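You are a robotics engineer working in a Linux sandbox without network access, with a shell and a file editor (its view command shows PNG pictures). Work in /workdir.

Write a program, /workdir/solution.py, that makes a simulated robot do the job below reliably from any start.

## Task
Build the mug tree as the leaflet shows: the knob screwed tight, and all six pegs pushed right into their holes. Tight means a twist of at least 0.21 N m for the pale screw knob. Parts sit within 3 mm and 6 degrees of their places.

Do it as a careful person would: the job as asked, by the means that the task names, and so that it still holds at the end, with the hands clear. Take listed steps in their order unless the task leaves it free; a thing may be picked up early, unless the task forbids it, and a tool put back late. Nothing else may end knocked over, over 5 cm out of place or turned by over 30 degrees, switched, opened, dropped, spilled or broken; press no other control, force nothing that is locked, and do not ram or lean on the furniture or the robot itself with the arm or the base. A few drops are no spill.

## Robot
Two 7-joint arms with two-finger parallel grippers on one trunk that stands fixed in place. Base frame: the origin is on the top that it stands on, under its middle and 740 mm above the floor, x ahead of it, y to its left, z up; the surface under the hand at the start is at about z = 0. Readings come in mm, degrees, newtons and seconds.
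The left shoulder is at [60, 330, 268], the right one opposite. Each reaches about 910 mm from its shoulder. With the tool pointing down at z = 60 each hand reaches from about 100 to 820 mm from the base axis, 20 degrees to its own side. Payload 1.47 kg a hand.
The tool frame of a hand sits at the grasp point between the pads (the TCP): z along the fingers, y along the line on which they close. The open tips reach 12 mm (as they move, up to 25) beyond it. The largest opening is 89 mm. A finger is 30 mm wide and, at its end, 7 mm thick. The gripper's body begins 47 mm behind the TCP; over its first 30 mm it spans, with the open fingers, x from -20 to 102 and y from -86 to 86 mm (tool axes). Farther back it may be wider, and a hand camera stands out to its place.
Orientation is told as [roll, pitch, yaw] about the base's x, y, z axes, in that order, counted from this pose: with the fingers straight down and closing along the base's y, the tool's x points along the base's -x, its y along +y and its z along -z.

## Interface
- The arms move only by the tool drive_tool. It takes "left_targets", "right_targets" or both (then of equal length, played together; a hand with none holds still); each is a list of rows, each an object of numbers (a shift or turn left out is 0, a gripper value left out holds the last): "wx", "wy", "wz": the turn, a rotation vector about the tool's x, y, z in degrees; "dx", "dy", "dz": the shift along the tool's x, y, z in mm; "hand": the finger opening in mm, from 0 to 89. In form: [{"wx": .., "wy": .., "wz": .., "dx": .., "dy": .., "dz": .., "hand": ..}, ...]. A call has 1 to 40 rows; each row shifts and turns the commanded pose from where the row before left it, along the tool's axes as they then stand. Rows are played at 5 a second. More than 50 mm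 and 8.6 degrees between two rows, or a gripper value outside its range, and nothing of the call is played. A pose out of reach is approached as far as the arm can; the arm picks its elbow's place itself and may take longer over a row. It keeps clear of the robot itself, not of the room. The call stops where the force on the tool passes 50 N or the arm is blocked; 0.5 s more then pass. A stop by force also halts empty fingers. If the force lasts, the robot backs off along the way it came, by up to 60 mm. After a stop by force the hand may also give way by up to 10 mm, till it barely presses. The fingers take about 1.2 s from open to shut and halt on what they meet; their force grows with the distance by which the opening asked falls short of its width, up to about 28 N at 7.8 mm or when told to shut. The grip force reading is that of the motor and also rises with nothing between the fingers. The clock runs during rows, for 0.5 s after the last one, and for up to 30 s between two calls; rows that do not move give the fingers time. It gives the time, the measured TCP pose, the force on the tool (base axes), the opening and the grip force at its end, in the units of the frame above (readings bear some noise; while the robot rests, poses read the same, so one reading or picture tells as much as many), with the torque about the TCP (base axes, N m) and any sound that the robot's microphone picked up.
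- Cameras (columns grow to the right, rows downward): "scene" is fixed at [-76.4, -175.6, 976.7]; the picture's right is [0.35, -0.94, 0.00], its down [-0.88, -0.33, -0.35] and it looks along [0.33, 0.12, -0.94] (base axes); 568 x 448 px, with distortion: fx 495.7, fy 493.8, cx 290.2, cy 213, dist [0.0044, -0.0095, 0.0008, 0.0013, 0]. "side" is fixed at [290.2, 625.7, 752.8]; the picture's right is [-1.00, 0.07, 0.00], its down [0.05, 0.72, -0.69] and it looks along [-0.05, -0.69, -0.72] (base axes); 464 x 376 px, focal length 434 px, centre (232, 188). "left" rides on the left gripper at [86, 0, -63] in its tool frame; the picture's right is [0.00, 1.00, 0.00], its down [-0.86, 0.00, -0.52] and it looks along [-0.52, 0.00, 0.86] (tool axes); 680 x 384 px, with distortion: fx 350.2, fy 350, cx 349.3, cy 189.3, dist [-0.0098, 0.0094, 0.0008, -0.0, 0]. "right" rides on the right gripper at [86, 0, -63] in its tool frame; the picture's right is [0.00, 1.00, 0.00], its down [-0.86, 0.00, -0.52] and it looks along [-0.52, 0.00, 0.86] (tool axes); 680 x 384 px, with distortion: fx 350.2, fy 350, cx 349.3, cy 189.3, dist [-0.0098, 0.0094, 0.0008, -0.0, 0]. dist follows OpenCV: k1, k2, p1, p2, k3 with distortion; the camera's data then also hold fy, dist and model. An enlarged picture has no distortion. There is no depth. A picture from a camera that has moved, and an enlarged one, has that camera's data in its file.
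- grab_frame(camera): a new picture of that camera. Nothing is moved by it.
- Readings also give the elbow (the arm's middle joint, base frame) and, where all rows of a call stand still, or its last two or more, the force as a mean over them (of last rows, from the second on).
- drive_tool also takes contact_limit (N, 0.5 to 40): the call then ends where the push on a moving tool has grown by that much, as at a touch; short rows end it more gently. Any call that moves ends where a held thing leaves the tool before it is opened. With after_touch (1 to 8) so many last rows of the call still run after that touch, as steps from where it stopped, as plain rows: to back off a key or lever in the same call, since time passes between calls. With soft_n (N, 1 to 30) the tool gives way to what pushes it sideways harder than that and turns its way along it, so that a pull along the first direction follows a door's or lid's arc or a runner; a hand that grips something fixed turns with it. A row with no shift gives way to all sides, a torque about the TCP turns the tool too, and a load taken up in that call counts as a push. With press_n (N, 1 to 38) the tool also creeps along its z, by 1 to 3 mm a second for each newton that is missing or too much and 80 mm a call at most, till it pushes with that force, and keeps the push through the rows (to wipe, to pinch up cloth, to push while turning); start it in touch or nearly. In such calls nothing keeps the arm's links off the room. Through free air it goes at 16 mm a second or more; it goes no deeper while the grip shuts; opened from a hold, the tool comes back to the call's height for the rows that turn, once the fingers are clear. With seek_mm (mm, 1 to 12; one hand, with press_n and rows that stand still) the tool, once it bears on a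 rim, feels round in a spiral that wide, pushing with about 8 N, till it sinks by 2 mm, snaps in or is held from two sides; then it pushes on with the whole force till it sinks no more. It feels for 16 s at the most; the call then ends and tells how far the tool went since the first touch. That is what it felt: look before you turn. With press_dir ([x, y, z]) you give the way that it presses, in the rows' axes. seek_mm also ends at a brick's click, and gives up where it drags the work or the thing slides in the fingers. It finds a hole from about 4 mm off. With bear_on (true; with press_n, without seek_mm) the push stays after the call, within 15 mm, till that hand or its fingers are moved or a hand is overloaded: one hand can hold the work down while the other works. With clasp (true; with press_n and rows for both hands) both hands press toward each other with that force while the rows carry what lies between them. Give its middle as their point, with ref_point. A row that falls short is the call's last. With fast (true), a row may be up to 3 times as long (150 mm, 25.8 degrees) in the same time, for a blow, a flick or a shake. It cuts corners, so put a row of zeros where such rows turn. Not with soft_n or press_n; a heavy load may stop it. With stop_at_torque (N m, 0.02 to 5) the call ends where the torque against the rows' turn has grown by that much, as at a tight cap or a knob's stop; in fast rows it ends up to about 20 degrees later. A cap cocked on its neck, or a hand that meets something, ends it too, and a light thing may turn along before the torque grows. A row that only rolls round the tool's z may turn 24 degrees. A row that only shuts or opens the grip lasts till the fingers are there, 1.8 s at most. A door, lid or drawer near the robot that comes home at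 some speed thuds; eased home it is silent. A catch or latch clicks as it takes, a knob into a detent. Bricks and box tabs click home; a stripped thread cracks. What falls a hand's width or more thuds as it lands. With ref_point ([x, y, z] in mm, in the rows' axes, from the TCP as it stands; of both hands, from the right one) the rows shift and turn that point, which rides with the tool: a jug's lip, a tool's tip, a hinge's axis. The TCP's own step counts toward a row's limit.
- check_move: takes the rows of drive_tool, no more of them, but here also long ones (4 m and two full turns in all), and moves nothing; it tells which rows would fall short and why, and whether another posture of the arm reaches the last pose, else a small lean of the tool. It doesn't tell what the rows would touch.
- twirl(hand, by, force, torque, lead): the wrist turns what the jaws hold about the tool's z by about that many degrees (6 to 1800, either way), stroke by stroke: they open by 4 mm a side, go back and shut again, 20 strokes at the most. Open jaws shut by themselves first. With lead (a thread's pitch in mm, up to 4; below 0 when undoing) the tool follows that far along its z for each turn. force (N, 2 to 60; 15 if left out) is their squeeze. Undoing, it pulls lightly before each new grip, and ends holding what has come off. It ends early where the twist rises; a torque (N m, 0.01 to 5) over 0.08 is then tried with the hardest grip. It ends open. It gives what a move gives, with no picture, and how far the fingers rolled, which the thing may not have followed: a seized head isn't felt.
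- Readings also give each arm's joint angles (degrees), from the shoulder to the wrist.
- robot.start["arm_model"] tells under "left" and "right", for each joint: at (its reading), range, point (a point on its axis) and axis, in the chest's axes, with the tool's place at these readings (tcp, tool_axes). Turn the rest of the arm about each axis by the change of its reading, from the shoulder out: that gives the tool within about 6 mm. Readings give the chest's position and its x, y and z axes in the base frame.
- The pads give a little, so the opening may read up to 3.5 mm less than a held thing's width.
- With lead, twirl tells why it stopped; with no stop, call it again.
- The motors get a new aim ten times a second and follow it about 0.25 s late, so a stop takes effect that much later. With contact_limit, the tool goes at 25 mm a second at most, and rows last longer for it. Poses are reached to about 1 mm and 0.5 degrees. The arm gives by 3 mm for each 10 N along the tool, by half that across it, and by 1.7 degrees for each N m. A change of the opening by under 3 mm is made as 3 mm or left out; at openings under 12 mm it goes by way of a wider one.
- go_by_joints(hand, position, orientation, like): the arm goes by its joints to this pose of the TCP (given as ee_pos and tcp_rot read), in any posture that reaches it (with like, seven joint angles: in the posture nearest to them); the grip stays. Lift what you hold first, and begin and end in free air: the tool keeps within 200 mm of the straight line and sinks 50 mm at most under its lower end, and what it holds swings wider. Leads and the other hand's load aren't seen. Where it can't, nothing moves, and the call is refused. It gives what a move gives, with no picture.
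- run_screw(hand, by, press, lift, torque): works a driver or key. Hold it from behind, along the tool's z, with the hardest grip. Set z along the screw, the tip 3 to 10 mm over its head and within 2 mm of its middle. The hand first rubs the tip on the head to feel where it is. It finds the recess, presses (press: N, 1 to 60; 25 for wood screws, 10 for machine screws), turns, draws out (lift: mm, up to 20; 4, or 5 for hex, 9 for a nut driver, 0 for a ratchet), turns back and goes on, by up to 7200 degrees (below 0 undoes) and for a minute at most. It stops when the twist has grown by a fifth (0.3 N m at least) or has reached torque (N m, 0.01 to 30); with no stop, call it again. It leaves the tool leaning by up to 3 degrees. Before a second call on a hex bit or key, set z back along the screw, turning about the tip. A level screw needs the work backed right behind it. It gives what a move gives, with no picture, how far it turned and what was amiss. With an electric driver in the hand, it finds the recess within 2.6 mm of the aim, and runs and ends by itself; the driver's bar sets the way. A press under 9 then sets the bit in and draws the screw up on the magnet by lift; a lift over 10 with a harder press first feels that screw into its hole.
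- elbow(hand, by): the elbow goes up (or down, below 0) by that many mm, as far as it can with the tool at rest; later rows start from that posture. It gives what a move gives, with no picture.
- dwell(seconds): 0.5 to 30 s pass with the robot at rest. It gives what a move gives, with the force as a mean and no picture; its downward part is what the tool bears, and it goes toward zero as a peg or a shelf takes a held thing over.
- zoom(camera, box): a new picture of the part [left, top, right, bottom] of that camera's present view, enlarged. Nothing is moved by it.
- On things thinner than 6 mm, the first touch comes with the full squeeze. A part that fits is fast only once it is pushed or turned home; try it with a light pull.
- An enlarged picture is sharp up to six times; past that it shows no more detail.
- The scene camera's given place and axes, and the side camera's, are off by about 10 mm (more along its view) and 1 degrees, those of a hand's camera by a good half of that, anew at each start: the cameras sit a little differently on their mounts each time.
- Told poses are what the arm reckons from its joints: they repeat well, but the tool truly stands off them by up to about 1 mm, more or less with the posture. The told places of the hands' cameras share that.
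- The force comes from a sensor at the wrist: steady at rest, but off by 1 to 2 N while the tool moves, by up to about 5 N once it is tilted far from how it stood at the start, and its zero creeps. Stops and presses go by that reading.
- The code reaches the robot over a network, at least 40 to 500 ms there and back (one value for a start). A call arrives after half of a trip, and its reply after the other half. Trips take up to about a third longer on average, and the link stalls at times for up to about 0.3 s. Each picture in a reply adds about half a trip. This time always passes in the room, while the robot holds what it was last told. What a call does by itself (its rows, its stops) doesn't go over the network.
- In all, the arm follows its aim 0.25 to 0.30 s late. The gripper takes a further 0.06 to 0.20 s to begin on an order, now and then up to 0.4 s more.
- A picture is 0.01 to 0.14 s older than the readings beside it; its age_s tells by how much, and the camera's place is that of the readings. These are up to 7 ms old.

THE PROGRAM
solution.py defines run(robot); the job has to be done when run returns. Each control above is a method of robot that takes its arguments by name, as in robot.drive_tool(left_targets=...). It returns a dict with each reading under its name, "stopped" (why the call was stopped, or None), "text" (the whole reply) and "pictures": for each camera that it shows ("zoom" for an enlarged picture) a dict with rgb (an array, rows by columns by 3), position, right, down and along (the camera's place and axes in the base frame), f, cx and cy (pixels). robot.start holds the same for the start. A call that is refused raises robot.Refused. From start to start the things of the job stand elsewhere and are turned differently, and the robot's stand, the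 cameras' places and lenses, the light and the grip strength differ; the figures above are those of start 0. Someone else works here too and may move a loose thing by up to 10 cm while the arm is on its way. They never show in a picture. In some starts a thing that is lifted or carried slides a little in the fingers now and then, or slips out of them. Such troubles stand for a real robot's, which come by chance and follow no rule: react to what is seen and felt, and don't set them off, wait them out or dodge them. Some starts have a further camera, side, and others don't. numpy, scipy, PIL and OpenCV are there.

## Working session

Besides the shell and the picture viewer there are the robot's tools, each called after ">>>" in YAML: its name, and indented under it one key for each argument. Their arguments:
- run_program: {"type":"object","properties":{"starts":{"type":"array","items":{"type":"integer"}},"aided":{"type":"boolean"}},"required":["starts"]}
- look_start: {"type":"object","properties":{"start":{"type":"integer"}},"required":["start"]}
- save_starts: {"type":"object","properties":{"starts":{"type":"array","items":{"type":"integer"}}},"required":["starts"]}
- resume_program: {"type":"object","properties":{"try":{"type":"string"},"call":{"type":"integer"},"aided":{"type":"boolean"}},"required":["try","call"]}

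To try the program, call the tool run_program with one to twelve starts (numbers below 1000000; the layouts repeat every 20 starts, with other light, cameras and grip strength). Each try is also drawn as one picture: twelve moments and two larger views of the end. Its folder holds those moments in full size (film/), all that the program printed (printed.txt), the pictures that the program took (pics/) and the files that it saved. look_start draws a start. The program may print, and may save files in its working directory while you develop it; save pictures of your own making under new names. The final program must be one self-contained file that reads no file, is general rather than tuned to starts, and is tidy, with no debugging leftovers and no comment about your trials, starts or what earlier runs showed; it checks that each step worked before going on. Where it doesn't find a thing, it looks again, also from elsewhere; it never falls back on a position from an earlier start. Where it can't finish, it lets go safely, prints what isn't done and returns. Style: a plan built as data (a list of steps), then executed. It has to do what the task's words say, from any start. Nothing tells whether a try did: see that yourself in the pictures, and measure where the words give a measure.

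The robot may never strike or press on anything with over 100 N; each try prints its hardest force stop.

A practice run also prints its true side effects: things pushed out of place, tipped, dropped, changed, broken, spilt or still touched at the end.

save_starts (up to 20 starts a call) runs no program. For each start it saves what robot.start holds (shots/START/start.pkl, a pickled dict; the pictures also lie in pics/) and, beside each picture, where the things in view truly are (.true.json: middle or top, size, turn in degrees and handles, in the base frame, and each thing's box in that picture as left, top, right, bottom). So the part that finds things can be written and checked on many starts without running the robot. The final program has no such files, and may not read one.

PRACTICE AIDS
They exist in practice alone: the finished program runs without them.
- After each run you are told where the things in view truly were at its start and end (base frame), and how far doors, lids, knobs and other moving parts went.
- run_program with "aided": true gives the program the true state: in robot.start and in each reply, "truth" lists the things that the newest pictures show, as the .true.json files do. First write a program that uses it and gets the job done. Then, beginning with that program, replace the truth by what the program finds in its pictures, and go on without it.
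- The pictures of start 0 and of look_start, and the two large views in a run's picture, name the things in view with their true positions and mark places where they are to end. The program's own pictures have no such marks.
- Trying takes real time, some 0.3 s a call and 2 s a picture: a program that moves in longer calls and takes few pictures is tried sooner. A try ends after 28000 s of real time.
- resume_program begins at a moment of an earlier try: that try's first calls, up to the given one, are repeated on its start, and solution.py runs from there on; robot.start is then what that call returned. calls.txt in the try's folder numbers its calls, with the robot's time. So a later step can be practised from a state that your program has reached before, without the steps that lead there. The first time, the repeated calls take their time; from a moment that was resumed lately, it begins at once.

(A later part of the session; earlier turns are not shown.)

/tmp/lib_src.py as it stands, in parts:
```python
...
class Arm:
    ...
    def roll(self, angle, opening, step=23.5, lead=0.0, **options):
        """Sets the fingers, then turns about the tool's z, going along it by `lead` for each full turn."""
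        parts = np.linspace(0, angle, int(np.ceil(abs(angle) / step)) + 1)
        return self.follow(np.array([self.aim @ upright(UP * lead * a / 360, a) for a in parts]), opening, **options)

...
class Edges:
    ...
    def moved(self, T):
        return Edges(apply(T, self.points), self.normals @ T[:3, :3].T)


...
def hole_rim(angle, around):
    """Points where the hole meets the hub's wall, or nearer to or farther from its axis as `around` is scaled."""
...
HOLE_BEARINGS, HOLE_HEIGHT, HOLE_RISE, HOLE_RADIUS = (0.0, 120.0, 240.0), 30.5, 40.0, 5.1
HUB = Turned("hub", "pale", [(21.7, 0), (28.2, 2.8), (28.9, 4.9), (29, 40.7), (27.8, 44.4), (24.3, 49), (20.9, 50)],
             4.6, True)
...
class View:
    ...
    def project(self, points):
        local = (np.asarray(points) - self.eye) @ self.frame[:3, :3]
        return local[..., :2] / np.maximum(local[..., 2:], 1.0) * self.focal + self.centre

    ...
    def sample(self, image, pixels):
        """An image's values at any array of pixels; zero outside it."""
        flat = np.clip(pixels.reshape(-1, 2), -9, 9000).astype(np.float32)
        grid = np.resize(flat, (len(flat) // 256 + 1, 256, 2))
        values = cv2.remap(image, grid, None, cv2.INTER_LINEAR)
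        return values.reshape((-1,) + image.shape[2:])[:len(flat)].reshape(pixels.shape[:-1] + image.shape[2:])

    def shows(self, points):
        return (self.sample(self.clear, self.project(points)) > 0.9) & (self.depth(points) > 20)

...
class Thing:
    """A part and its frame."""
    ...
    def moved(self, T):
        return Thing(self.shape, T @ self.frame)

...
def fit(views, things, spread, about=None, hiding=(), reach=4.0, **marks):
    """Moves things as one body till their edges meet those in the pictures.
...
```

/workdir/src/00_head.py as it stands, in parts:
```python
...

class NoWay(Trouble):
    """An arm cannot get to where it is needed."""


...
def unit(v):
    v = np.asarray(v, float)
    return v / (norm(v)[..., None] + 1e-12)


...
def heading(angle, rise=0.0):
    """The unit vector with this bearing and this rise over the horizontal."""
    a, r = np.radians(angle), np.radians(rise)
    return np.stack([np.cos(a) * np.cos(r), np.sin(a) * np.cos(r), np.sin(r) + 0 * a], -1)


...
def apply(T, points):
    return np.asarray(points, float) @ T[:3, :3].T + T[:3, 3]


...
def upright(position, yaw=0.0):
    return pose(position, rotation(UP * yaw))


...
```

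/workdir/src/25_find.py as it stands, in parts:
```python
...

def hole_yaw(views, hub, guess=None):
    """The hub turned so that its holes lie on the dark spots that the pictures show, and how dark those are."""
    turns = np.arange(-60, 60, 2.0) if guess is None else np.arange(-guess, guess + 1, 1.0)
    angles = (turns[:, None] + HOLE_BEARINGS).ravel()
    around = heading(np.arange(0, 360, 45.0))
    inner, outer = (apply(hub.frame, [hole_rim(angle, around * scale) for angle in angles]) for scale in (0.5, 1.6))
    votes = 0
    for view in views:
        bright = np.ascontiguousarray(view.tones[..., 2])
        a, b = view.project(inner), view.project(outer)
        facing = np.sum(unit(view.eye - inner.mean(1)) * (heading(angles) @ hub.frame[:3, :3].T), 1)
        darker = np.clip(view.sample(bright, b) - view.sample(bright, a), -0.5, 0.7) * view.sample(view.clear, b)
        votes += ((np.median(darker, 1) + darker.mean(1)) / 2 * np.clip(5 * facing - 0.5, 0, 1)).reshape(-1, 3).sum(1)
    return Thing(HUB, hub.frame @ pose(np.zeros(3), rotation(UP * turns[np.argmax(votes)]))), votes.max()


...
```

```bash
cd /workdir; cat dev/x9.py dev/spy.py dev/spy2.py dev/fake.py dev/fall.sh dev/lg.sh dev/build.sh
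```

```text
# ======== experiment: peg entry by roll, and pull test
SCOOP = [(-7, -3), (-3, -2.8), (-1, 0), (.5, 1.5), (6, 1), (12, 0)]
def poly(points, step=1.5):
    out = []
    for a, b in zip(np.array(points, float), np.array(points[1:], float)):
        n = int(np.ceil(norm(b - a) / step)); out += [a + (b - a) * k / n for k in range(1, n + 1)]
    return out
def experiment(robot):
    b = Builder(robot); _S['b'] = b; bench = b.bench; left, right = b.rig.arms
    b.survey((KNOB,))
    yaws = b.bearing_to(right) + np.array([-20, 0, 20, 100, 120, 140, 220, 240, 260])
    def onward(arm, load):
        ok = [y for y in yaws if abs(wrap(y + bearing(apply(inverse(load.frame), [0, 0, -200])) - b.bearing_to(right) - 180)) < 45]
        return b.threadings(load, 98, ok)
    def again(f):
        for _ in range(3):
            try: return f()
            except Lost as t: print(t); b.survey()
    again(lambda: b.fetch(HUB, [left], onward)); hub = b.thread(left, 98, onward(left, left.load)); bench.stack.append(hub)
    left.load = None; left.duty = 'holding'; left.bear_down(8)
    angle = min(HOLE_BEARINGS, key=lambda a: abs(wrap(hub.yaw + a - b.bearing_to(right))))
    def ins(load):
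        load = facing_camera(load); rolls = np.array([-90, 90, -75, 75, -105, 105, 0, -20, 20])
        return Choices([[peg_frame(hub.frame, angle, d, r) @ inverse(load.frame) for d in (-30, 12, -70)] for r in rolls], [hub], np.array([0, 0, 2, 2, 2, 2, 30, 30, 30]))
    arm = again(lambda: b.fetch(PEG, [right], lambda _, load: ins(load))); cam = b.cameras[arm]
    arm.load = facing_camera(arm.load); choices = ins(arm.load)
    start = choices.manoeuvres[b.go(arm, choices)][0] @ arm.load.frame
    roll = bearing((inverse(peg_frame(hub.frame, angle, 0)) @ start)[:3, 0]); print('roll', roll)
    def sight(shift, turn):
        arm.load = measure_peg(cam.look(apply(arm.carried.frame, UP * 18), 50).in_tool_frame(), arm.load)
        return peg_frame(b.sight_hole(arm, hub, angle, shift, turn, [arm.carried]), angle, 0)
    def at(mouth, d, up, side=0): return mouth @ pose([-up, side, -d]) @ upright(0, roll) @ inverse(arm.load.frame)
    def tip(mouth): p = apply(inverse(mouth), arm.carried.place); return np.array([-p[2], -p[0], p[1]])
    def enter(up, side, end=13):
        mouth = sight(2, 3); off = np.array([0, up, side]); pts = [(*p, 0) for p in SCOOP + [(end, 0)]]
        arm.steer(at(mouth, *(pts[0] + off)), 10); t0 = tip(mouth) - pts[0]; F0 = arm.force
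        base = arm.aim @ inverse(arm.pose)
        stop = arm.follow(np.array([base @ at(mouth, *(p + off)) for p in [np.array(pts[0])] + poly(pts)]), contact_limit=7, pushing=True)
        t1 = tip(mouth); F = (arm.force - F0) @ mouth[:3, :3]
        print(f'off{off[1:]} start{t0[1:]} end{t1} F{F} load{arm.load.place}', 'STOP' * bool(stop), 'IN' if t1[0] > 9 else 'caught', flush=True)
        return mouth, t1[0]
    mouth = sight(8, 20); arm.steer(at(mouth, -22, 0, 0), 10)
    for _ in range(5):
        mouth, d = enter(0, 0)
        if d > 9: break
        arm.move(shifted(arm.aim, mouth[:3, 2] * (22 + d)), 8)
    ax = mouth[:3, 2]
    def step(d, tag):
        r = arm.drive(rows_for(arm.aim, np.array([shifted(arm.aim, -ax * d)] * 3))); arm.aim = shifted(arm.aim, -ax * d)
        F = arm.force @ mouth[:3, :3]; print(tag, tip(mouth), F, 'SOUND' * ('sound' in r['text'] or 'click' in r['text']), flush=True); return F[2]
    def look(tag):
        cam.look(apply(mouth, UP * 15), 70); print(tag, [(t['name'], t['centre'], t['tilt']) for t in _S['truth'] if t['centre'][2] > 90 and 'leaf' not in t['name']])
    def pull(tag):
        for _ in range(5):
            if step(-1.8, tag) < -7: break
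    for _ in range(12):
        if step(1.8, 'push') > 13: break
    look('after 13 N'); pull('pull')
    for _ in range(9):
        if step(1.8, 'push') > 4: break
    grasp, load = arm.pose, arm.load
    for force in (28, 44):
        arm.release(30); arm.move(shifted(arm.aim, ax * 68), 20); arm.set_fingers(0)
        arm.move(shifted(arm.aim, -ax * 30), 2, contact_limit=4); touch = arm.aim; print('touch', apply(inverse(mouth), arm.pose[:3, 3]))
        arm.move(arm.strained(touch, -ax * force), 1.5, pushing=True); arm.rest(); print('pressed', apply(inverse(mouth), arm.pose[:3, 3]), arm.force @ mouth[:3, :3], _S['last']['text'][-200:])
        arm.move(touch, 3, pushing=True); arm.move(shifted(arm.aim, ax * 8)); arm.set_fingers(30); look(f'after {force} N')
        arm.steer(grasp, 15, contact_limit=5); arm.set_fingers(0); arm.load = load
        pull('pull')
        for _ in range(9):
            if step(1.8, 'push') > 4: break
    arm.move(shifted(arm.aim, ax * (22 + tip(mouth)[0])), 8)
    for up, side in [(0, 0), (0, 1.3), (0, -1.3), (1.3, 0), (-1.3, 0), (0, 2.2), (0, -2.2), (1.3, 1.3), (-1.3, -1.3), (2.3, 0), (-2.3, 0), (0, 3), (0, -3), (0, 0)]:
        mouth, d = enter(up, side)
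        arm.move(shifted(arm.aim, mouth[:3, 2] * (22 + d)), 8)
def run(robot):
    try: experiment(robot)
    finally: _pickle.dump(_S['fits'], open('fits.pkl', 'wb')); print('real %.0f' % (_time.time() - _S['t0']), _S['clock'])


# ======== dev spy
import sys as _sys, pickle as _pickle, time as _time, traceback as _tb
np.set_printoptions(suppress=True, linewidth=250, precision=1, sign=' ')
_log = open('log.txt', 'w'); _S = dict(pic=0, clock=0, rig=None, truth=[], meta={}, fits=[], t0=_time.time(), b=None)
def LOG(*a): print(f"{_S['clock']:6.1f}", *a, file=_log, flush=True)
def _who(n=3):
    skip = ('drive', 'follow', 'call', 'spy_call', 'carry_out', 'spy_carry', 'run', '_who', 'spy_fit', 'spy_look', '<lambda>', '<listcomp>', '<module>', 'spy_can', 'take_any')
    return '>'.join([f.name for f in _tb.extract_stack() if f.filename.endswith(('solution.py', 'lib_src.py')) and f.name not in skip][-n:])
def _true(T): return [(t['name'].split()[-1], *map(int, t['centre']), int(t['yaw']), t['tilt']) for t in T if 'leaf' not in t['name']]
_call = Rig.call
def spy_call(self, control, **k):
    r = _call(self, control, **k); _S['clock'] = r.get('clock', _S['clock']); _S['rig'] = self; _S['last'] = r
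    if control in ('grab_frame', 'zoom'):
        _S['pic'] += 1; _S['truth'] = r.get('truth') or []
        tree = [t for t in _true(_S['truth']) if t[3] > 90 or t[0] == 'foot']
        LOG(f"PIC {_S['pic']} {k['camera']} {_who()}", str(tree).replace(' ', '') if tree else '')
    else:
        for a in self.arms:
            if a.side + '_targets' in k or k.get('hand') == a.side or control == 'dwell':
                o = {x: (y if isinstance(y, (bool, str)) else np.round(y, 2).tolist()) for x, y in k.items() if 'targets' not in x and x != 'hand'}
                extra = [l[:150] for l in r['text'].split('\n') if l and not l.startswith(('left_', 'right_', 'chest', 'clock', 'left joints', 'right joints', 'stopped'))]
                LOG(f"{a.side[0]} {_who()} n{len(k.get(a.side + '_targets', []))} {o or ''} p{a.pose[:3, 3]} F{a.force} tw{a.twist:.2f} o{a.opening} J{a.joints.round().astype(int)}", 'STOP ' + r['stopped'][:90] if r['stopped'] else '', extra or '')
    return r
Rig.call = spy_call
_can = Arm.can_follow
def spy_can(self, path):
    ok = _can(self, path)
    if not ok:
        rows = rows_for(self.aim, resample(self.aim, path, 100, 20)[:ROWS_A_CALL])
        LOG('REFUSED', self.side, _who(), path[-1][:3, 3], path[-1][:3, 2], len(rows), self.rig.robot.check_move(**{f"{self.side}_targets": rows})["text"][:500].replace('\n', ' | '))
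    return ok
Arm.can_follow = spy_can
_look = Camera.look
def spy_look(self, *a, **k):
    v = _look(self, *a, **k); v.n = _S['pic']; p = dict(list(_S['last']['pictures'].values())[0]); p['rgb'] = cv2.imencode('.png', p['rgb'])[1]
    _pickle.dump(dict(pic=p, side=self.arm.side, frame=v.frame, table=v.table, tool=v.tool, opening=v.opening, in_way=v.in_way, truth=_S['truth']), open(f'v{v.n:03d}.pkl', 'wb'))
    return v
Camera.look = spy_look
_fit = fit
def _th(ts): return [(t.shape.name if t.shape is not DISC else 'disc', t.frame.copy()) for t in ts]
def spy_fit(views, things, spread, about=None, hiding=(), reach=4.0, **marks):
    f = _fit(views, things, spread, about, hiding, reach, **marks); who = _who()
    if 'find_parts' not in who:
        c = things[0].middle
        LOG(f"   fit#{len(_S['fits'])} {who} v{[getattr(v, 'n', 0) for v in views]} {[t.shape.name for t in things]} d{apply(f.motion, c) - c} r{rotation_vector(f.motion[:3, :3])} -> {apply(f.motion, things[0].place)} yaw{things[0].moved(f.motion).yaw:.1f} ag{f.agreement:.2f} n{f.count}")
        _S['fits'].append(dict(views=[(getattr(v, 'n', 0), v.frame, v.tool, v.table, v.in_way) for v in views], things=_th(things), spread=spread, about=about, hiding=_th(hiding), reach=reach, marks=marks, motion=f.motion))
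    return f
fit = spy_fit
_mount = camera_mount
def camera_mount(views):
    M, a = _mount(views); d = inverse(pose(CAMERA_PLACE, CAMERA_AXES)) @ M; LOG('MOUNT', d[:3, 3], rotation_vector(d[:3, :3]), round(a, 2)); return M, a
_stock = Bench.take_stock
def spy_stock(self, *a):
    _stock(self, *a); LOG('STOCK foot', self.foot.place[:2], [(t.shape.name, *t.middle.round().astype(int).tolist(), round(t.yaw if t.upright else bearing(t.axis))) for t in self.loose + self.bystanders], 'leaflet', None if self.leaflet is None else (self.leaflet[:2, 3], bearing(self.leaflet[:3, 0])), 'wall', self.wall)
Bench.take_stock = spy_stock
_carry = carry_out; _marks = []
def spy_carry(b, name, *a):
    LOG('=====', name); _S['b'] = b
    try: return _carry(b, name, *a)
    finally:
        _marks.append(round(_S['clock'])); _pickle.dump(_S['fits'], open('fits.pkl', 'wb'))
carry_out = spy_carry
_init = Trouble.__init__
def _tinit(self, *a): LOG('!!!!!', type(self).__name__, *a); _init(self, *a)
Trouble.__init__ = _tinit
_run = run
def run(robot):
    _pickle.dump(dict(robot.start), open('start.pkl', 'wb'))
    try: _run(robot)
    finally: print(_marks, 'real %.0f cpu %.0f' % (_time.time() - _S['t0'], _time.process_time()))

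# ======== extra peg pictures
def _after(name):
    f = getattr(Builder, name)
    def g(self, hub):
        f(self, hub); arm = self.free_arms[0]; self.cameras[arm].look(apply(self.half_in[0].frame, UP * 40), 110)
        LOG('   PEG expected', self.half_in[0].middle, [(t['centre'], t['tilt'], t['yaw']) for t in _S['truth'] if 'mug peg' in t['name'] and t['centre'][2] > 70])
    setattr(Builder, name, g)
_after('set_peg'); _after('push_home')
# crude offline stand-in: python3 dev/fake.py N [N...]   (env DROP=shape:count, MOVE=shape, V=1)
import sys,os; sys.path.insert(0,'/workdir/dev')
os.environ['OMP_NUM_THREADS']=os.environ['OPENBLAS_NUM_THREADS']='1'
from off import *
if os.environ.get('SPY'): os.makedirs('/tmp/spy%s'%sys.argv[1],exist_ok=True); os.chdir('/tmp/spy%s'%sys.argv[1])
L=lib(*['/workdir/dev/spy.py',os.environ.get('X','/workdir/dev/spy2.py')]*bool(os.environ.get('SPY'))); from lib import *
cv2.setNumThreads(1)
np.set_printoptions(suppress=True,linewidth=200,precision=1)
COL={'pale':(205,178,118),'red':(135,70,48),'dark':(62,50,42),'steel':(200,205,210),'brown':(110,82,48)}
TABLE=(142,126,104)
TM=Turned('mallet','brown',[(33,0),(37,12),(35,70),(28,88),(13,100),(13,220),(17,230),(10,240)])
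EXTRA={4:(645,-390),13:(180,-449),14:(109,-520)}
class Sim:
    class Refused(Exception): pass
    def __init__(s,n):
        s.rng=np.random.default_rng(n); n%=20
        s.start=P(f'/workdir/shots/{n}/start.pkl'); T={}
        for f in glob.glob(f'/workdir/shots/{n}/pics/*.true.json'):
            for t in json.load(open(f))['things']: T[tuple(t['centre'])]=t
        s.things=[]; s.leaflet=upright([495,590,0],2); s.block=None
        for t in T.values():
            c=np.array([*t['centre'][:2],0.]); nm=t['name']
            if 'leaflet' in nm: s.leaflet=upright(c,t['yaw']+90)@pose([-96.5,0,0])
            elif 'block' in nm: pass
            elif 'foot' in nm: s.foot=Thing(FOOT,upright(c)); s.rod=Thing(ROD,upright(c))
            elif 'mallet' in nm: s.things.append(Thing(TM,upright(c)))
            else:
                sh={'hub':HUB,'spacer':SPACER,'collar':COLLAR,'knob':KNOB,'peg':PEG}[nm.split()[-1]]
                s.things.append(Thing(sh,shifted(lying(sh,t['yaw']+180),c) if t['tilt'] else upright(c+UP*8*(sh is PEG),t['yaw'])))
        if n in EXTRA: s.things.append(Thing(TM,upright([*EXTRA[n],0])))
        s.sockets=[t.place.copy() for t in s.things if t.shape is PEG]
        s.wall=Bench(Rig(s)).wall; s.tree=[s.foot,s.rod]; s.clock=0; s.calls=0; s.pics=0; s.low=(99,''); s.screwed=0; s.j3=0
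        s.arm={}
        for side in ('left','right'):
            lk=Linkage(s.start,side); j=np.array(s.start[side+'_joint angles']); T=lk.forward(j[None])[0][0]
            s.arm[side]=dict(lk=lk,j=j,T=T,o=88.8,held=None,fixed=None,F=np.zeros(3),tq=0.)
        s.start.update(s.reply()|{'pictures':s.start['pictures']})
        s.drop=os.environ.get('DROP'); s.mv=os.environ.get('MOVE'); s.carry=0
    def reply(s,stopped=None,text=''):
        r=dict(stopped=stopped,text=text,clock=s.clock,pictures={}); s.calls+=1
        for k,a in s.arm.items():
            r|={k+'_ee_pos':a['T'][:3,3].round(1),k+'_tcp_rot':Rotation.from_matrix(a['T'][:3,:3]@FINGERS_DOWN).as_euler('xyz',degrees=True).round(1),k+'_contact_force':a['F'],k+'_ft_torque':[0,0,a['tq']],k+'_opening':a['o'],k+'_joint angles':a['j'],k+'_gripper_force':0}
        return r
    def dwell(s,seconds): s.clock+=seconds; return s.reply()
    def go_by_joints(s,hand,position,orientation,like):
        a=s.arm[hand]; j,sh=a['lk'].follow(np.array(like),a['T'][None,None]); s.clock+=2
        if sh.max()>2: print('   by joints refused',a['j'],like); raise s.Refused()
        dev=norm(a['lk'].forward(np.linspace(a['j'],j[0,0],20))[0][:,:3,3]-a['T'][:3,3]).max()
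        if dev>200: print('   by joints strays',dev,a['j'],j[0,0]); raise s.Refused()
        a['j']=j[0,0]; return s.reply()
    def poses(s,a,rows):
        T=a['T']; out=[]
        for r in rows: T=T@pose([r.get(k,0) for k in('dx','dy','dz')],rotation([r.get(k,0) for k in('wx','wy','wz')])); out.append(T)
        return np.array(out)
    def check_move(s,**k):
        (key,rows),=k.items(); a=s.arm[key.split('_')[0]]; _,short=a['lk'].follow(a['j'],s.poses(a,rows)[None])
        return dict(text='would fall short' if short.max()>8 else 'ok')
    def blocked(s,a,T):
        if a['held']:
            t=a['held'][0]; F=T@a['held'][1]; p=F[:3,3]
            if t.shape is PEG:
                return any(norm(p-m)<30 and (m-p)@ax>23.3 for m,ax in s.holes())
            if norm((p-s.foot.place)[:2])<20 and p[2]>90:
                if norm((p-s.foot.place)[:2])>2.5: return p[2]<281
                return p[2]<(279.5 if t.shape is KNOB else max([98]+[u.place[2]+u.shape.height for u in s.tree[2:]]))
            return p[2]<0
        tip=apply(T,[0,0,fingertip_reach(a['o'])]); c=min((apply(T,[x,0,fingertip_reach(a["o"])]) for x in (-15,15)),key=lambda p:p[2])
        if a['o']>55 and norm((c-s.foot.place)[:2])<70 and c[2]<19: return True
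        for u in s.tree:
            q=apply(inverse(u.frame),tip)
            if u.shape is PEG and a['o']<5 and norm(q[:2])<6 and q[2]<95: return True
    def holes(s): return [(apply(h.frame,hole(g)[0]),h.frame[:3,:3]@hole(g)[1]) for h in s.tree if h.shape is HUB for g in HOLE_BEARINGS]
    def fingers(s,a,o):
        if o>a['o']+1:
            if a['held']:
                t=a['held'][0]; p=t.place; a['held']=None
                if t.shape is PEG:
                    for m,ax in s.holes():
                        if norm(p-m)<30: s.err.append(norm(np.cross(p-m,ax))); t.frame=pose(m-23.3*ax,swing(UP,ax)); s.tree.append(t); s.things.remove(t)
                elif p[2]>90: s.tree.append(t); s.things.remove(t)
                else: t.frame=upright(p*[1,1,0],t.yaw)
            a['fixed']=None; a['o']=min(o,88.8); a['tq']=0
        elif o<a['o']-1 and not a['held'] and not a['fixed']:
            a['o']=o
            for t in s.things+s.tree:
                if t.shape in GRIPS and o<10:
                    g=GRIPS[t.shape]; q=apply(inverse(a['T'])@t.frame,UP*g.height)
                    if abs(q[0])<15 and abs(q[1])<12 and -10<q[2]<fingertip_reach(g.width):
                        a['o']=g.width
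                        if t in s.tree: a['fixed']=t
                        else: a['held']=(t,pose([0,-q[1],0])@inverse(a['T'])@t.frame); s.carry=0
    err=[]
    def drive_tool(s,contact_limit=None,stop_at_torque=None,press_n=None,press_dir=None,bear_on=None,seek_mm=None,**k):
        (key,rows),=k.items(); side=key.split('_')[0]; a=s.arm[side]; stop=None
        assert 1<=len(rows)<=40
        for r in rows:
            sh,tu=norm(np.array([r.get(k,0) for k in('dx','dy','dz')])),np.array([r.get(k,0) for k in('wx','wy','wz')])
            assert sh<=50 and (norm(tu)<=8.6 or (norm(tu[:2])<1e-3 and abs(tu[2])<=24)),r
        for r,T in zip(rows,s.poses(a,rows)):
            if 'hand' in r: s.clock+=abs(max(r['hand'],a['o']*bool(a['held'] or a['fixed']))-a['o'])/75; s.fingers(a,r['hand'])
            d=norm(T[:3,3]-a['T'][:3,3]); s.clock+=max(.2,d/25 if contact_limit else 0)
            if contact_limit:
                for q in line(a['T'],T,int(d*3)+1):
                    if s.blocked(a,q): T=q; stop='the force on the tool changed by as much as was asked'; break
            turn=-bearing((T@inverse(a['T']))[:3,0]); f=a['fixed']
            if f and f.shape is KNOB:
                if s.screwed<2500 or s.pressed(side):
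                    s.screwed+=turn; f.frame=upright(s.foot.place+UP*max(270,279-s.screwed/360*1.25)); a['tq']=np.clip((s.screwed-2500)/60,0,.29)
                    if stop_at_torque and a['tq']>stop_at_torque: stop='the torque grew'
                else:
                    for u in s.tree: u.frame=turned(rotation(-UP*turn),s.foot.place.copy())@u.frame
            elif f: f.frame=turned(rotation(-UP*turn),s.foot.place.copy())@f.frame
            j,short=a['lk'].follow(a['j'],T[None,None]); a['j']=j[0,0]; a['T']=T; s.j3=max(s.j3,abs(a['j'][2]))
            if short.max()>4: print('   SHORT',side,a['j'],short); a['T']=a['lk'].forward(a['j'][None])[0][0]
            if a['held']:
                t=a['held'][0]; t.frame=T@a['held'][1]; s.carry+=d
                if s.drop and t.shape.name==s.drop and s.carry>150:
                    s.drop=None; a['held']=None; a['o']=0; stop='left the tool'; t.frame=shifted(lying(t.shape,s.rng.uniform(0,360)),s.spot(t)); print('   DROPPED to',t.middle)
            s.room(side,a)
            if s.mv:
                for t in s.things:
                    if t.shape.name==s.mv and norm(t.middle-T[:3,3])<170:
                        s.mv=None; d=s.spot(t)-t.middle*[1,1,0]; print('   MOVED by',d)
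                        for u in s.things:
                            if u is t or (t.shape is PEG and u.shape is PEG): u.frame=shifted(u.frame,d)
                        if t.shape is PEG: s.sockets=[p+d for p in s.sockets]
                        break
            if stop: break
        a['F']=np.zeros(3)
        if a['held'] and a['held'][0].shape is KNOB: a['F'][2]=np.clip((279-a['held'][0].place[2])*2.5,-6,6)
        if a['held'] and a['held'][0].shape is PEG and any(norm(a['held'][0].place-m)<30 for m,_ in s.holes()): pass
        s.clock+=.8; return s.reply(stop)
    def spot(s,t):
        while True:
            p=t.middle*[1,1,0]+heading(s.rng.uniform(0,360))*s.rng.uniform(40,100)
            if s.obst([u for u in s.things if u is t or t.shape is u.shape is PEG and t.upright and t.place[2]<9],t.shape is not PEG or t.place[2]>9).gap(np.r_[p+UP*70,0][None]*[1,1,0,0]+[0,0,22,0])[0]>(45 if t.shape is not PEG else 60) and norm(p[:2]-[60,330])>110 and norm(p[:2]-[60,-330])>110: return p
    def pressed(s,side):
        o=s.arm['left' if side=='right' else 'right']; return o['o']>55 and norm(o['T'][:3,3]-s.foot.place)<100
    def obst(s,skip=(),block=True):
        o=Obstacles(TRUNK+[(*p[:2],30,0,28) for p in s.sockets if block],[],s.leaflet,s.wall)
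        for t in s.things+s.tree:
            if t not in skip:
                if t.upright: o.cylinders+=t.cylinders()
                else: o.balls+=list(t.balls())
        return o
    def balls(s,a):
        h=hand_balls(a['o']); return np.r_[np.c_[apply(a['T'],h[:,:3]),h[:,3]],a['lk'].balls(a['j'][None])[0]]
    def room(s,side,a):
        tip=apply(a['T'],[0,0,15]); skip=[t for t in s.things+s.tree if norm(t.middle-tip)<(62 if t.shape is not FOOT else 90)]+[b['held'][0] for b in s.arm.values() if b['held']]
        o=s.obst(skip); o.balls+=list(s.balls(s.arm['left' if side=='right' else 'right'])); g=o.gap(s.balls(a)[:-3])
        if g.min()<s.low[0]: s.low=(round(float(g.min()),1),f'{side} ball{g.argmin()} t={s.clock:.0f}')
    def render(s,side,box):
        a=s.arm[side]; lens=s.start['pictures'][side]; H,W=lens['rgb'].shape[:2]; z=W/(box[2]-box[0]) if box else 1; o=box[:2] if box else (0,0)
        pic=dict(rgb=np.zeros((H,W,3),np.uint8),f=lens['f']*z,cx=(lens['cx']-o[0])*z,cy=(lens['cy']-o[1])*z); v=View(pic,a['T']@pose(CAMERA_PLACE,CAMERA_AXES))
        im=np.empty((H,W,3),np.uint8); im[:]=TABLE; items=[]
        def poly(p,c,hull=True):
            if (v.depth(p)>3).all():
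                q=np.clip(v.project(p),-9000,9000).astype(np.float32); cv2.fillConvexPoly(im2,np.round((cv2.convexHull(q)*2+.5)*8).astype(np.int32),c,shift=3)
        im2=cv2.resize(im,None,fx=2,fy=2)
        for p in s.sockets: poly(np.array(list(itertools.product((-26,26),(-26,26),(0,28))))+p*[1,1,0],(135,115,88))
        poly(apply(s.leaflet,LEAFLET_FACE),(205,212,215))
        for t in s.things+s.tree:
            sh=t.shape; prof=sh.profile
            if sh is ROD: prof=np.array([(4,max([98]+[u.place[2]+u.shape.height for u in s.tree[2:] if u.shape is not PEG])),*prof[1:]])
            if sh is ROD and prof[0,1]>279: continue
            lo=20 if sh is PEG and (t.upright and t.place[2]<9) else 24 if sh is PEG and t in s.tree else -1
            if lo>0: prof=np.r_[[[5,lo]],prof[1:]]
            rings=apply(t.frame,Turned('','',prof).rings(48)); items.append((norm(t.middle-v.eye)-(60 if sh is ROD or (sh is PEG and t.place[2]>100 and (v.eye-s.foot.place)@(t.axis*[1,1,0])>0) else 0)+200*(sh is FOOT),t,rings))
        for _,t,rings in sorted(items,key=lambda i:-i[0]):
            for r0,r1 in zip(rings,rings[1:]): poly(np.r_[r0,r1],COL[t.shape.colour] if t not in s.tree or t.shape is PEG else tuple(int(c*(1-.12*(s.tree.index(t)%2))) for c in COL[t.shape.colour]))
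            for g in HOLE_BEARINGS if t.shape is HUB else ():
                if unit(apply(inverse(t.frame),v.eye)-hole(g)[0])@heading(g)>.1: poly(apply(t.frame,hole_rim(g,heading(np.arange(0,360,15.)))),(90,70,40))
            e=apply(inverse(t.frame),v.eye)
            if t.shape.bore and e[2]>t.shape.height: poly(apply(t.frame,heading(np.arange(0,360,15.))*4.6+UP*t.shape.height),(50,40,30))
        for b in finger_blocks(a['o'])[:4]: poly(apply(a['T'],b),(35,35,36))
        pic['rgb']=np.clip(cv2.resize(im2,(W,H),interpolation=cv2.INTER_AREA)+s.noise,0,255).astype(np.uint8); s.pics+=1
        if os.environ.get('V'): cv2.imwrite(f'/tmp/fk/{s.pics:03d}.png',pic['rgb'][...,::-1])
        return pic
    noise=np.random.default_rng(0).normal(0,1.5,(384,680,3)).astype(np.float32)
    def grab_frame(s,camera): return s.reply()|{'pictures':{camera:s.render(camera,None)}}
    def zoom(s,camera,box): return s.reply()|{'pictures':{'zoom':s.render(camera,box)}}
L.camera_mount=lambda views:(pose(CAMERA_PLACE,CAMERA_AXES),1.0)
if os.environ.get('WHY'):
    from why import why
    _go=L.Hands.go
    def go(h,arm,choices,opening=None):
        try: return _go(h,arm,choices,opening)
        except L.Trouble as t:
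            if 'no way' in str(t):
                print(t,arm.aim[:3,3],arm.joints,'other',h.rig.other(arm).aim[:3,3],h.rig.other(arm).duty,h.rig.other(arm).joints); why(L,L.Planner(arm,h.bench,opening,arm.load),choices); sys.exit()
            raise
    L.Hands.go=go
if __name__=='__main__':
    os.makedirs('/tmp/fk',exist_ok=True); co=L.carry_out
    for n in map(int,sys.argv[1:]):
        s=Sim(n); s.noise=np.resize(Sim.noise,s.start['pictures']['left']['rgb'].shape); s.err=[]; t0=time.time(); marks=[]
        def spy(b,name,*a):
            r=co(b,name,*a); marks.append(round(s.clock)); s.b=b; return r
        L.carry_out=spy; print('== layout',n,{k.name:sum(t.shape is k for t in s.things) for k in KIT if sum(t.shape is k for t in s.things)!=KIT[k]} or '')
        L.run(s); print('  ',marks,'calls',s.calls,'pics',s.pics,'gap',s.low,'j3',round(s.j3),'pegerr',np.array(s.err),'cpu %.0f'%(time.time()-t0),flush=True)
#!/bin/bash
# run the fake on many layouts, 2 at a time
cd /workdir; rm -f /tmp/fa_*.txt; echo "$@" | tr ' ' '\n' | xargs -P2 -I{} sh -c 'python3 dev/fake.py {} > /tmp/fa_{}.txt 2>&1'; for n in "$@"; do uniq -c /tmp/fa_$n.txt | sed 's/^ *1 //; s/Not done: \([^;]*\);.*/NOT DONE from \1/' | grep -v "is built" | cut -c1-200; done
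#!/bin/bash
# lg.sh RUN t0 t1 : compact log
awk -v a=$2 -v b=$3 '$1>=a && $1<=b' /workdir/runs/$1/log.txt | sed -E 's/STOP stopped in //; s/\((left|right) hand\): //; s/the force on the tool changed.*/TOUCH/; s/the torque grew.*/TORQUE/; s/; the commanded pose.*//; s/\{.contact_limit.: ([0-9.]+)\}/c\1/; s/\{.stop_at_torque.: ([0-9.]+)\}/t\1/; s/ \[.stops so far.*//; s/>move n/ n/; s/ +/ /g; s/\[ /[/g; s/ \]/]/g' | { if [ -z "$J" ]; then sed -E 's/ J\[[^]]*\]//'; else cat; fi; } | { if [ -z "$T" ]; then sed -E '/ PIC /s/ \[\(.*//'; else cat; fi; } | cut -c1-${W:-190}
#!/bin/bash
# build.sh [extra files]: concatenates src (+ extras) into solution.py
cd /workdir; cat src/*.py "$@" > solution.py; python3 -m py_compile solution.py
```

```bash
cd /workdir; cat /tmp/t23.py; cat dev/off.py dev/why.py; ls runs
```

```text
# hole_yaw over the full range in every recorded close view that shows a hub
import sys; sys.path.insert(0,'/workdir/dev')
from vf import *
import re
np.set_printoptions(precision=1,sign=' ')
for run in sys.argv[1:]:
    log=open(f'{rd(run)}/log.txt').read(); fits=P(f'{rd(run)}/fits.pkl'); done=set(); print('==',run)
    for m in re.finditer(r'fit#(\d+) (\S+) v\[([\d, ]+)\] \[.hub.\]',log):
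        k,who=int(m[1]),m[2]
        if 'measure_holes' in who or k>=len(fits): continue
        f=F(run,k); hub=f['things'][0].moved(f['motion'])
        key=f['views'][-1].n
        if key in done or len(done)>int(os.environ.get('M',14)): continue
        done.add(key)
        views=f['views']; intool=norm(views[0].tool[:3,3])<1e-6
        T=P(f'{rd(run)}/v{key:03d}.pkl')['tool'] if intool else np.eye(4)
        tr=[t for t in views[-1].truth if 'hub' in t['name'] and norm(np.array(t['centre'])-hub.moved(T).middle)<15]
        if not tr: continue
        got,score=hole_yaw(views,hub)
        print(k,who.split('>',1)[-1][:34].ljust(34),'prior err %4.0f'%wrap(hub.moved(T).yaw-tr[0]['yaw'],120),'full err %4.0f'%wrap(got.moved(T).yaw-tr[0]['yaw'],120),'score %.2f'%score)
import sys,pickle,glob,json,time
sys.path.insert(0,'/workdir/dev')
def lib(*extra):
    g={'__name__':'lib'}; import types; m=types.ModuleType('lib'); sys.modules['lib']=m
    src=''.join(open(f).read() for f in sorted(glob.glob('/workdir/src/*.py'))+list(extra))
    open('/tmp/lib_src.py','w').write(src)
    exec(compile(src,'/tmp/lib_src.py','exec'),m.__dict__); return m
class Fake:
    class Refused(Exception): pass
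    def __init__(s,n): s.start=pickle.load(open(f'/workdir/shots/{n}/start.pkl','rb'))
def P(f): return pickle.load(open(f,'rb'))
# why(planner, choices): explains failing routes
import numpy as np
def why(L,P,choices,alone=False,away=()):
    from lib import line,shifted,UP,arc,lengths,CRUISE_HEIGHTS,NEEDED_GAP
    mover=None if alone else P.arm
    obstacles,near=(P.bench.obstacles(mover,[*away,*m]) for m in ((),choices.close_to))
    for c,poses in enumerate(choices.manoeuvres):
        work=np.concatenate([poses[0][None]]+[line(a,b,6) for a,b in zip(poses,poses[1:])]); out=[]
        for h in CRUISE_HEIGHTS:
            over=[shifted(T,UP*max(0,h-T[2,3])) for T in (P.start,poses[0])]
            for lw in (0,1):
                sw=arc(over[0],over[1],P.linkage.shoulder,lw,22)
                if lengths(over[0],sw)[1].sum()>325: continue
                way=np.concatenate([line(P.start,over[0],6),sw,line(over[1],poses[0],7)]); n=len(way)
                po,sh=P.linkage.follow(P.joints,np.concatenate([way,work])[None]); sl=P.slack(po)
                if sh.max()>2.5 or sl.min()<2:
                    k=int(np.argmax((sh[0]>2.5)|(sl[0]<2))); j=np.minimum(po[0,k]-P.linkage.low,P.linkage.high-po[0,k]).argmin(); out.append(f'J{j+1}@{k}'); continue
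                jerk=np.abs(np.diff(po,axis=1)).max()
                g=P.gaps(P.loaded,way[None],po[:,:n],obstacles)[0]; w=P.gaps(P.bare,work[None],po[:,n:],near)[0]
                out.append(f'[j{jerk:.0f} way{g.min():.0f}@{g.argmin()} end{g[-1]:.0f} work{w.min():.0f}]')
        print(c,poses[0][:3,3].round(),' '.join(out))
002_start0
003_start0
004_start0
005_start0
006_start1
007_start1
008_start1
009_start1
010_start20
010_start24
010_start26
010_start31
010_start33
010_start34
011_start1
012_start1
013_start1
013_start12
014_start1
014_start12
015_start1
015_start2
015_start3
015_start5
016_start1
016_start12
016_start2
016_start3
017_start1
017_start12
017_start2
017_start3
018_start10
018_start15
018_start5
018_start8
019_start10
019_start28
019_start5
019_start8
```

```bash
cd /workdir; cp -r src /tmp/src_before; cp /tmp/t23.py /tmp/t21.py dev/; python3 - <<'EOF'
import re
def sub(f, a, b, n=1):
    s=open(f).read(); assert s.count(a)>=1, (f,a); assert n!=1 or s.count(a)==1,(f,a,s.count(a)); open(f,'w').write(s.replace(a,b))
def cut(f, a, b, new):
    s=open(f).read(); i=s.index(a); j=s.index(b,i) if b else len(s); open(f,'w').write(s[:i]+new+s[j:])

sub('src/00_head.py','''class NoWay(Trouble):''','''class Misjudged(Trouble):
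    """Seen from near, a thing is turned otherwise than was planned for."""


class NoWay(Trouble):''')

cut('src/25_find.py','def hole_yaw(',None,'''def hole_yaw(views, hub, doubt=60.0):
    """The hub turned so that its holes lie on the dark spots that the pictures show, and how dark those are."""
    turns = np.arange(-60, 60, 1.5)
    angles = (turns[:, None] + HOLE_BEARINGS).ravel()
    around = heading(np.arange(0, 360, 45.0))
    inner, outer = (apply(hub.frame, [hole_rim(angle, around * scale) for angle in angles]) for scale in (0.5, 1.6))
    votes = 0
    for view in views:
        bright = np.ascontiguousarray(view.tones[..., 2])
        a, b = view.project(inner), view.project(outer)
        facing = np.sum(unit(view.eye - inner.mean(1)) * (heading(angles) @ hub.frame[:3, :3].T), 1)
        darker = np.clip(view.sample(bright, b) - view.sample(bright, a), -0.5, 0.7) * view.sample(view.clear, b)
        votes += ((np.median(darker, 1) + darker.mean(1)) / 2 * np.clip(5 * facing - 0.5, 0, 1)).reshape(-1, 3).sum(1)
    smooth = sum(np.roll(votes, k) for k in range(-3, 4))
    best = np.argmax(np.where(np.abs(turns) <= doubt, smooth, -np.inf))
    return Thing(HUB, hub.frame @ upright(0, turns[best])), votes[best]


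def measure_holes(view, hub, doubt=60.0, hiding=()):
    """The hub, whose place is known, turned exactly as the rims of its holes show; None if no hole shows."""
    hub, darkness = hole_yaw([view], hub, doubt)
    if darkness < 0.18:
        return None
    trials = [Thing(HUB, hub.frame @ upright(0, turn)) for turn in (-4, 0, 4)]
    fits = [(fit([view], [trial], (0.5, 0.5, 0.5, 0, 0, 2), trial.frame, hiding, 1.5), trial) for trial in trials]
    found, trial = max(fits, key=lambda pair: pair[0].agreement)
    return trial.moved(found.motion)
''')
EOF
sed -i "s/len(done)>int(os.environ.get('M',14))/len(done)>int(os.environ.get('M',40))/" dev/t23.py
(python3 dev/t23.py 017_start1 017_start2 017_start3 017_start12 > /tmp/a.txt 2>&1 &  python3 dev/t23.py 019_start5 019_start8 019_start10 019_start28 018_start15 016_start3 > /tmp/b.txt 2>&1; wait); cat /tmp/a.txt /tmp/b.txt | awk '/^==/{print;next}{k=$2; e=$(NF-2); s=$NF; printf "%s:%s/%s ", substr(k,1,4) "." substr(k,index(k,">")+1,7), e, s} END{print ""}' | fold -w 220
```

```text
== 017_start1
conf.settle:0/0.70 conf.settle:0/0.70 thre.measure:-2/1.26 stac.stack:-0/0.70 conf.settle:0/0.70 conf.settle:0/0.69 thre.measure:2/1.10 stac.stack:-1/0.66 stag.measure:0/0.70 stag.measure:1/0.67 stag.measure:0/0.70 stag.
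measure:0/0.67 == 017_start2
conf.settle:0/0.70 conf.settle:0/0.69 thre.measure:0/1.33 stac.stack:1/0.70 conf.settle:-0/0.70 conf.settle:1/0.70 thre.measure:0/1.31 stac.stack:0/0.70 stag.measure:-1/1.29 stag.measure:-0/0.70 sigh.measure:-1/0.70 sigh
.measure:-0/0.63 sigh.measure:1/0.70 sigh.measure:1/0.63 sigh.measure:1/0.69 sigh.measure:1/0.62 sigh.measure:-1/0.70 sigh.measure:-0/0.65 sigh.measure:0/0.70 sigh.measure:-0/0.65 sigh.measure:-1/0.70 sigh.measure:-0/0.6
3 sigh.measure:-1/0.69 sigh.measure:0/0.65 == 017_start3
conf.settle:-0/0.70 conf.settle:-0/0.67 thre.measure:0/0.49 stac.stack:-0/0.69 conf.settle:-1/0.69 conf.settle:-1/0.61 thre.measure:-2/1.31 stac.stack:-1/0.70 stag.measure:-1/1.09 stag.measure:-1/0.70 sigh.measure:-0/0.7
0 sigh.measure:-0/0.63 sigh.measure:-0/0.68 sigh.measure:-0/0.59 sigh.measure:-0/0.67 sigh.measure:-0/0.57 sigh.measure:-1/0.70 sigh.measure:-2/0.63 sigh.measure:-0/0.70 sigh.measure:-0/0.62 sigh.measure:1/0.70 sigh.meas
ure:0/0.62 sigh.measure:0/0.70 sigh.measure:0/0.62 sigh.measure:-0/0.70 sigh.measure:-0/0.62 sigh.measure:1/0.70 sigh.measure:0/0.63 == 017_start12
conf.settle:1/0.70 conf.settle:1/0.66 thre.measure:28/0.06 thre.measure:-1/1.13 stac.stack:-1/0.70 conf.settle:-1/0.70 conf.settle:-0/0.70 conf.settle:-0/0.66 thre.measure:-1/1.28 stac.stack:0/0.70 stag.measure:-2/0.69 s
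tag.measure:1/0.70 stag.measure:-0/0.70 stag.measure:-0/0.70 sigh.measure:1/0.70 sigh.measure:0/0.63 sigh.measure:0/0.70 sigh.measure:-0/0.62 sigh.measure:-0/0.70 sigh.measure:1/0.62 sigh.measure:0/0.69 sigh.measure:-0/0
.63 sigh.measure:0/0.70 sigh.measure:-1/0.64 sigh.measure:-0/0.69 sigh.measure:0/0.62 == 019_start5
conf.settle:0/0.70 conf.settle:4/0.65 thre.measure:1/1.02 sigh.measure:-0/0.67 sigh.measure:-2/0.63 sigh.measure:28/0.23 sigh.measure:-4/0.54 sigh.measure:-3/0.60 sigh.measure:-3/0.62 == 019_start8
conf.settle:2/0.86 conf.settle:2/0.64 thre.measure:-1/0.63 sigh.measure:-1/0.70 sigh.measure:-1/0.70 sigh.measure:-0/0.70 sigh.measure:-1/0.70 sigh.measure:-0/0.70 sigh.measure:-0/0.70 sigh.measure:-0/0.70 sigh.measure:-
0/0.70 sigh.measure:-0/0.70 sigh.measure:-0/0.70 sigh.measure:-0/0.70 sigh.measure:-0/0.70 sigh.measure:0/0.70 sigh.measure:0/0.70 sigh.measure:0/0.70 sigh.measure:0/0.70 == 019_start10
conf.settle:4/0.98 conf.settle:10/0.84 thre.measure:1/0.62 sigh.measure:-2/0.68 sigh.measure:-2/0.68 sigh.measure:-13/0.37 == 019_start28
conf.settle:4/0.91 conf.settle:4/0.54 thre.measure:-1/0.53 sigh.measure:-0/0.70 sigh.measure:0/0.70 sigh.measure:-1/0.70 sigh.measure:-2/0.70 sigh.measure:-2/0.70 sigh.measure:-2/0.70 sigh.measure:-2/0.69 sigh.measure:-1
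/0.70 sigh.measure:-0/0.69 sigh.measure:-0/0.69 sigh.measure:-2/0.70 sigh.measure:-0/0.69 sigh.measure:-1/0.69 sigh.measure:-0/0.69 sigh.measure:-0/0.69 sigh.measure:-2/0.70 == 018_start15
conf.settle:-1/0.70 conf.settle:1/0.66 thre.measure:-2/1.32 == 016_start3
```

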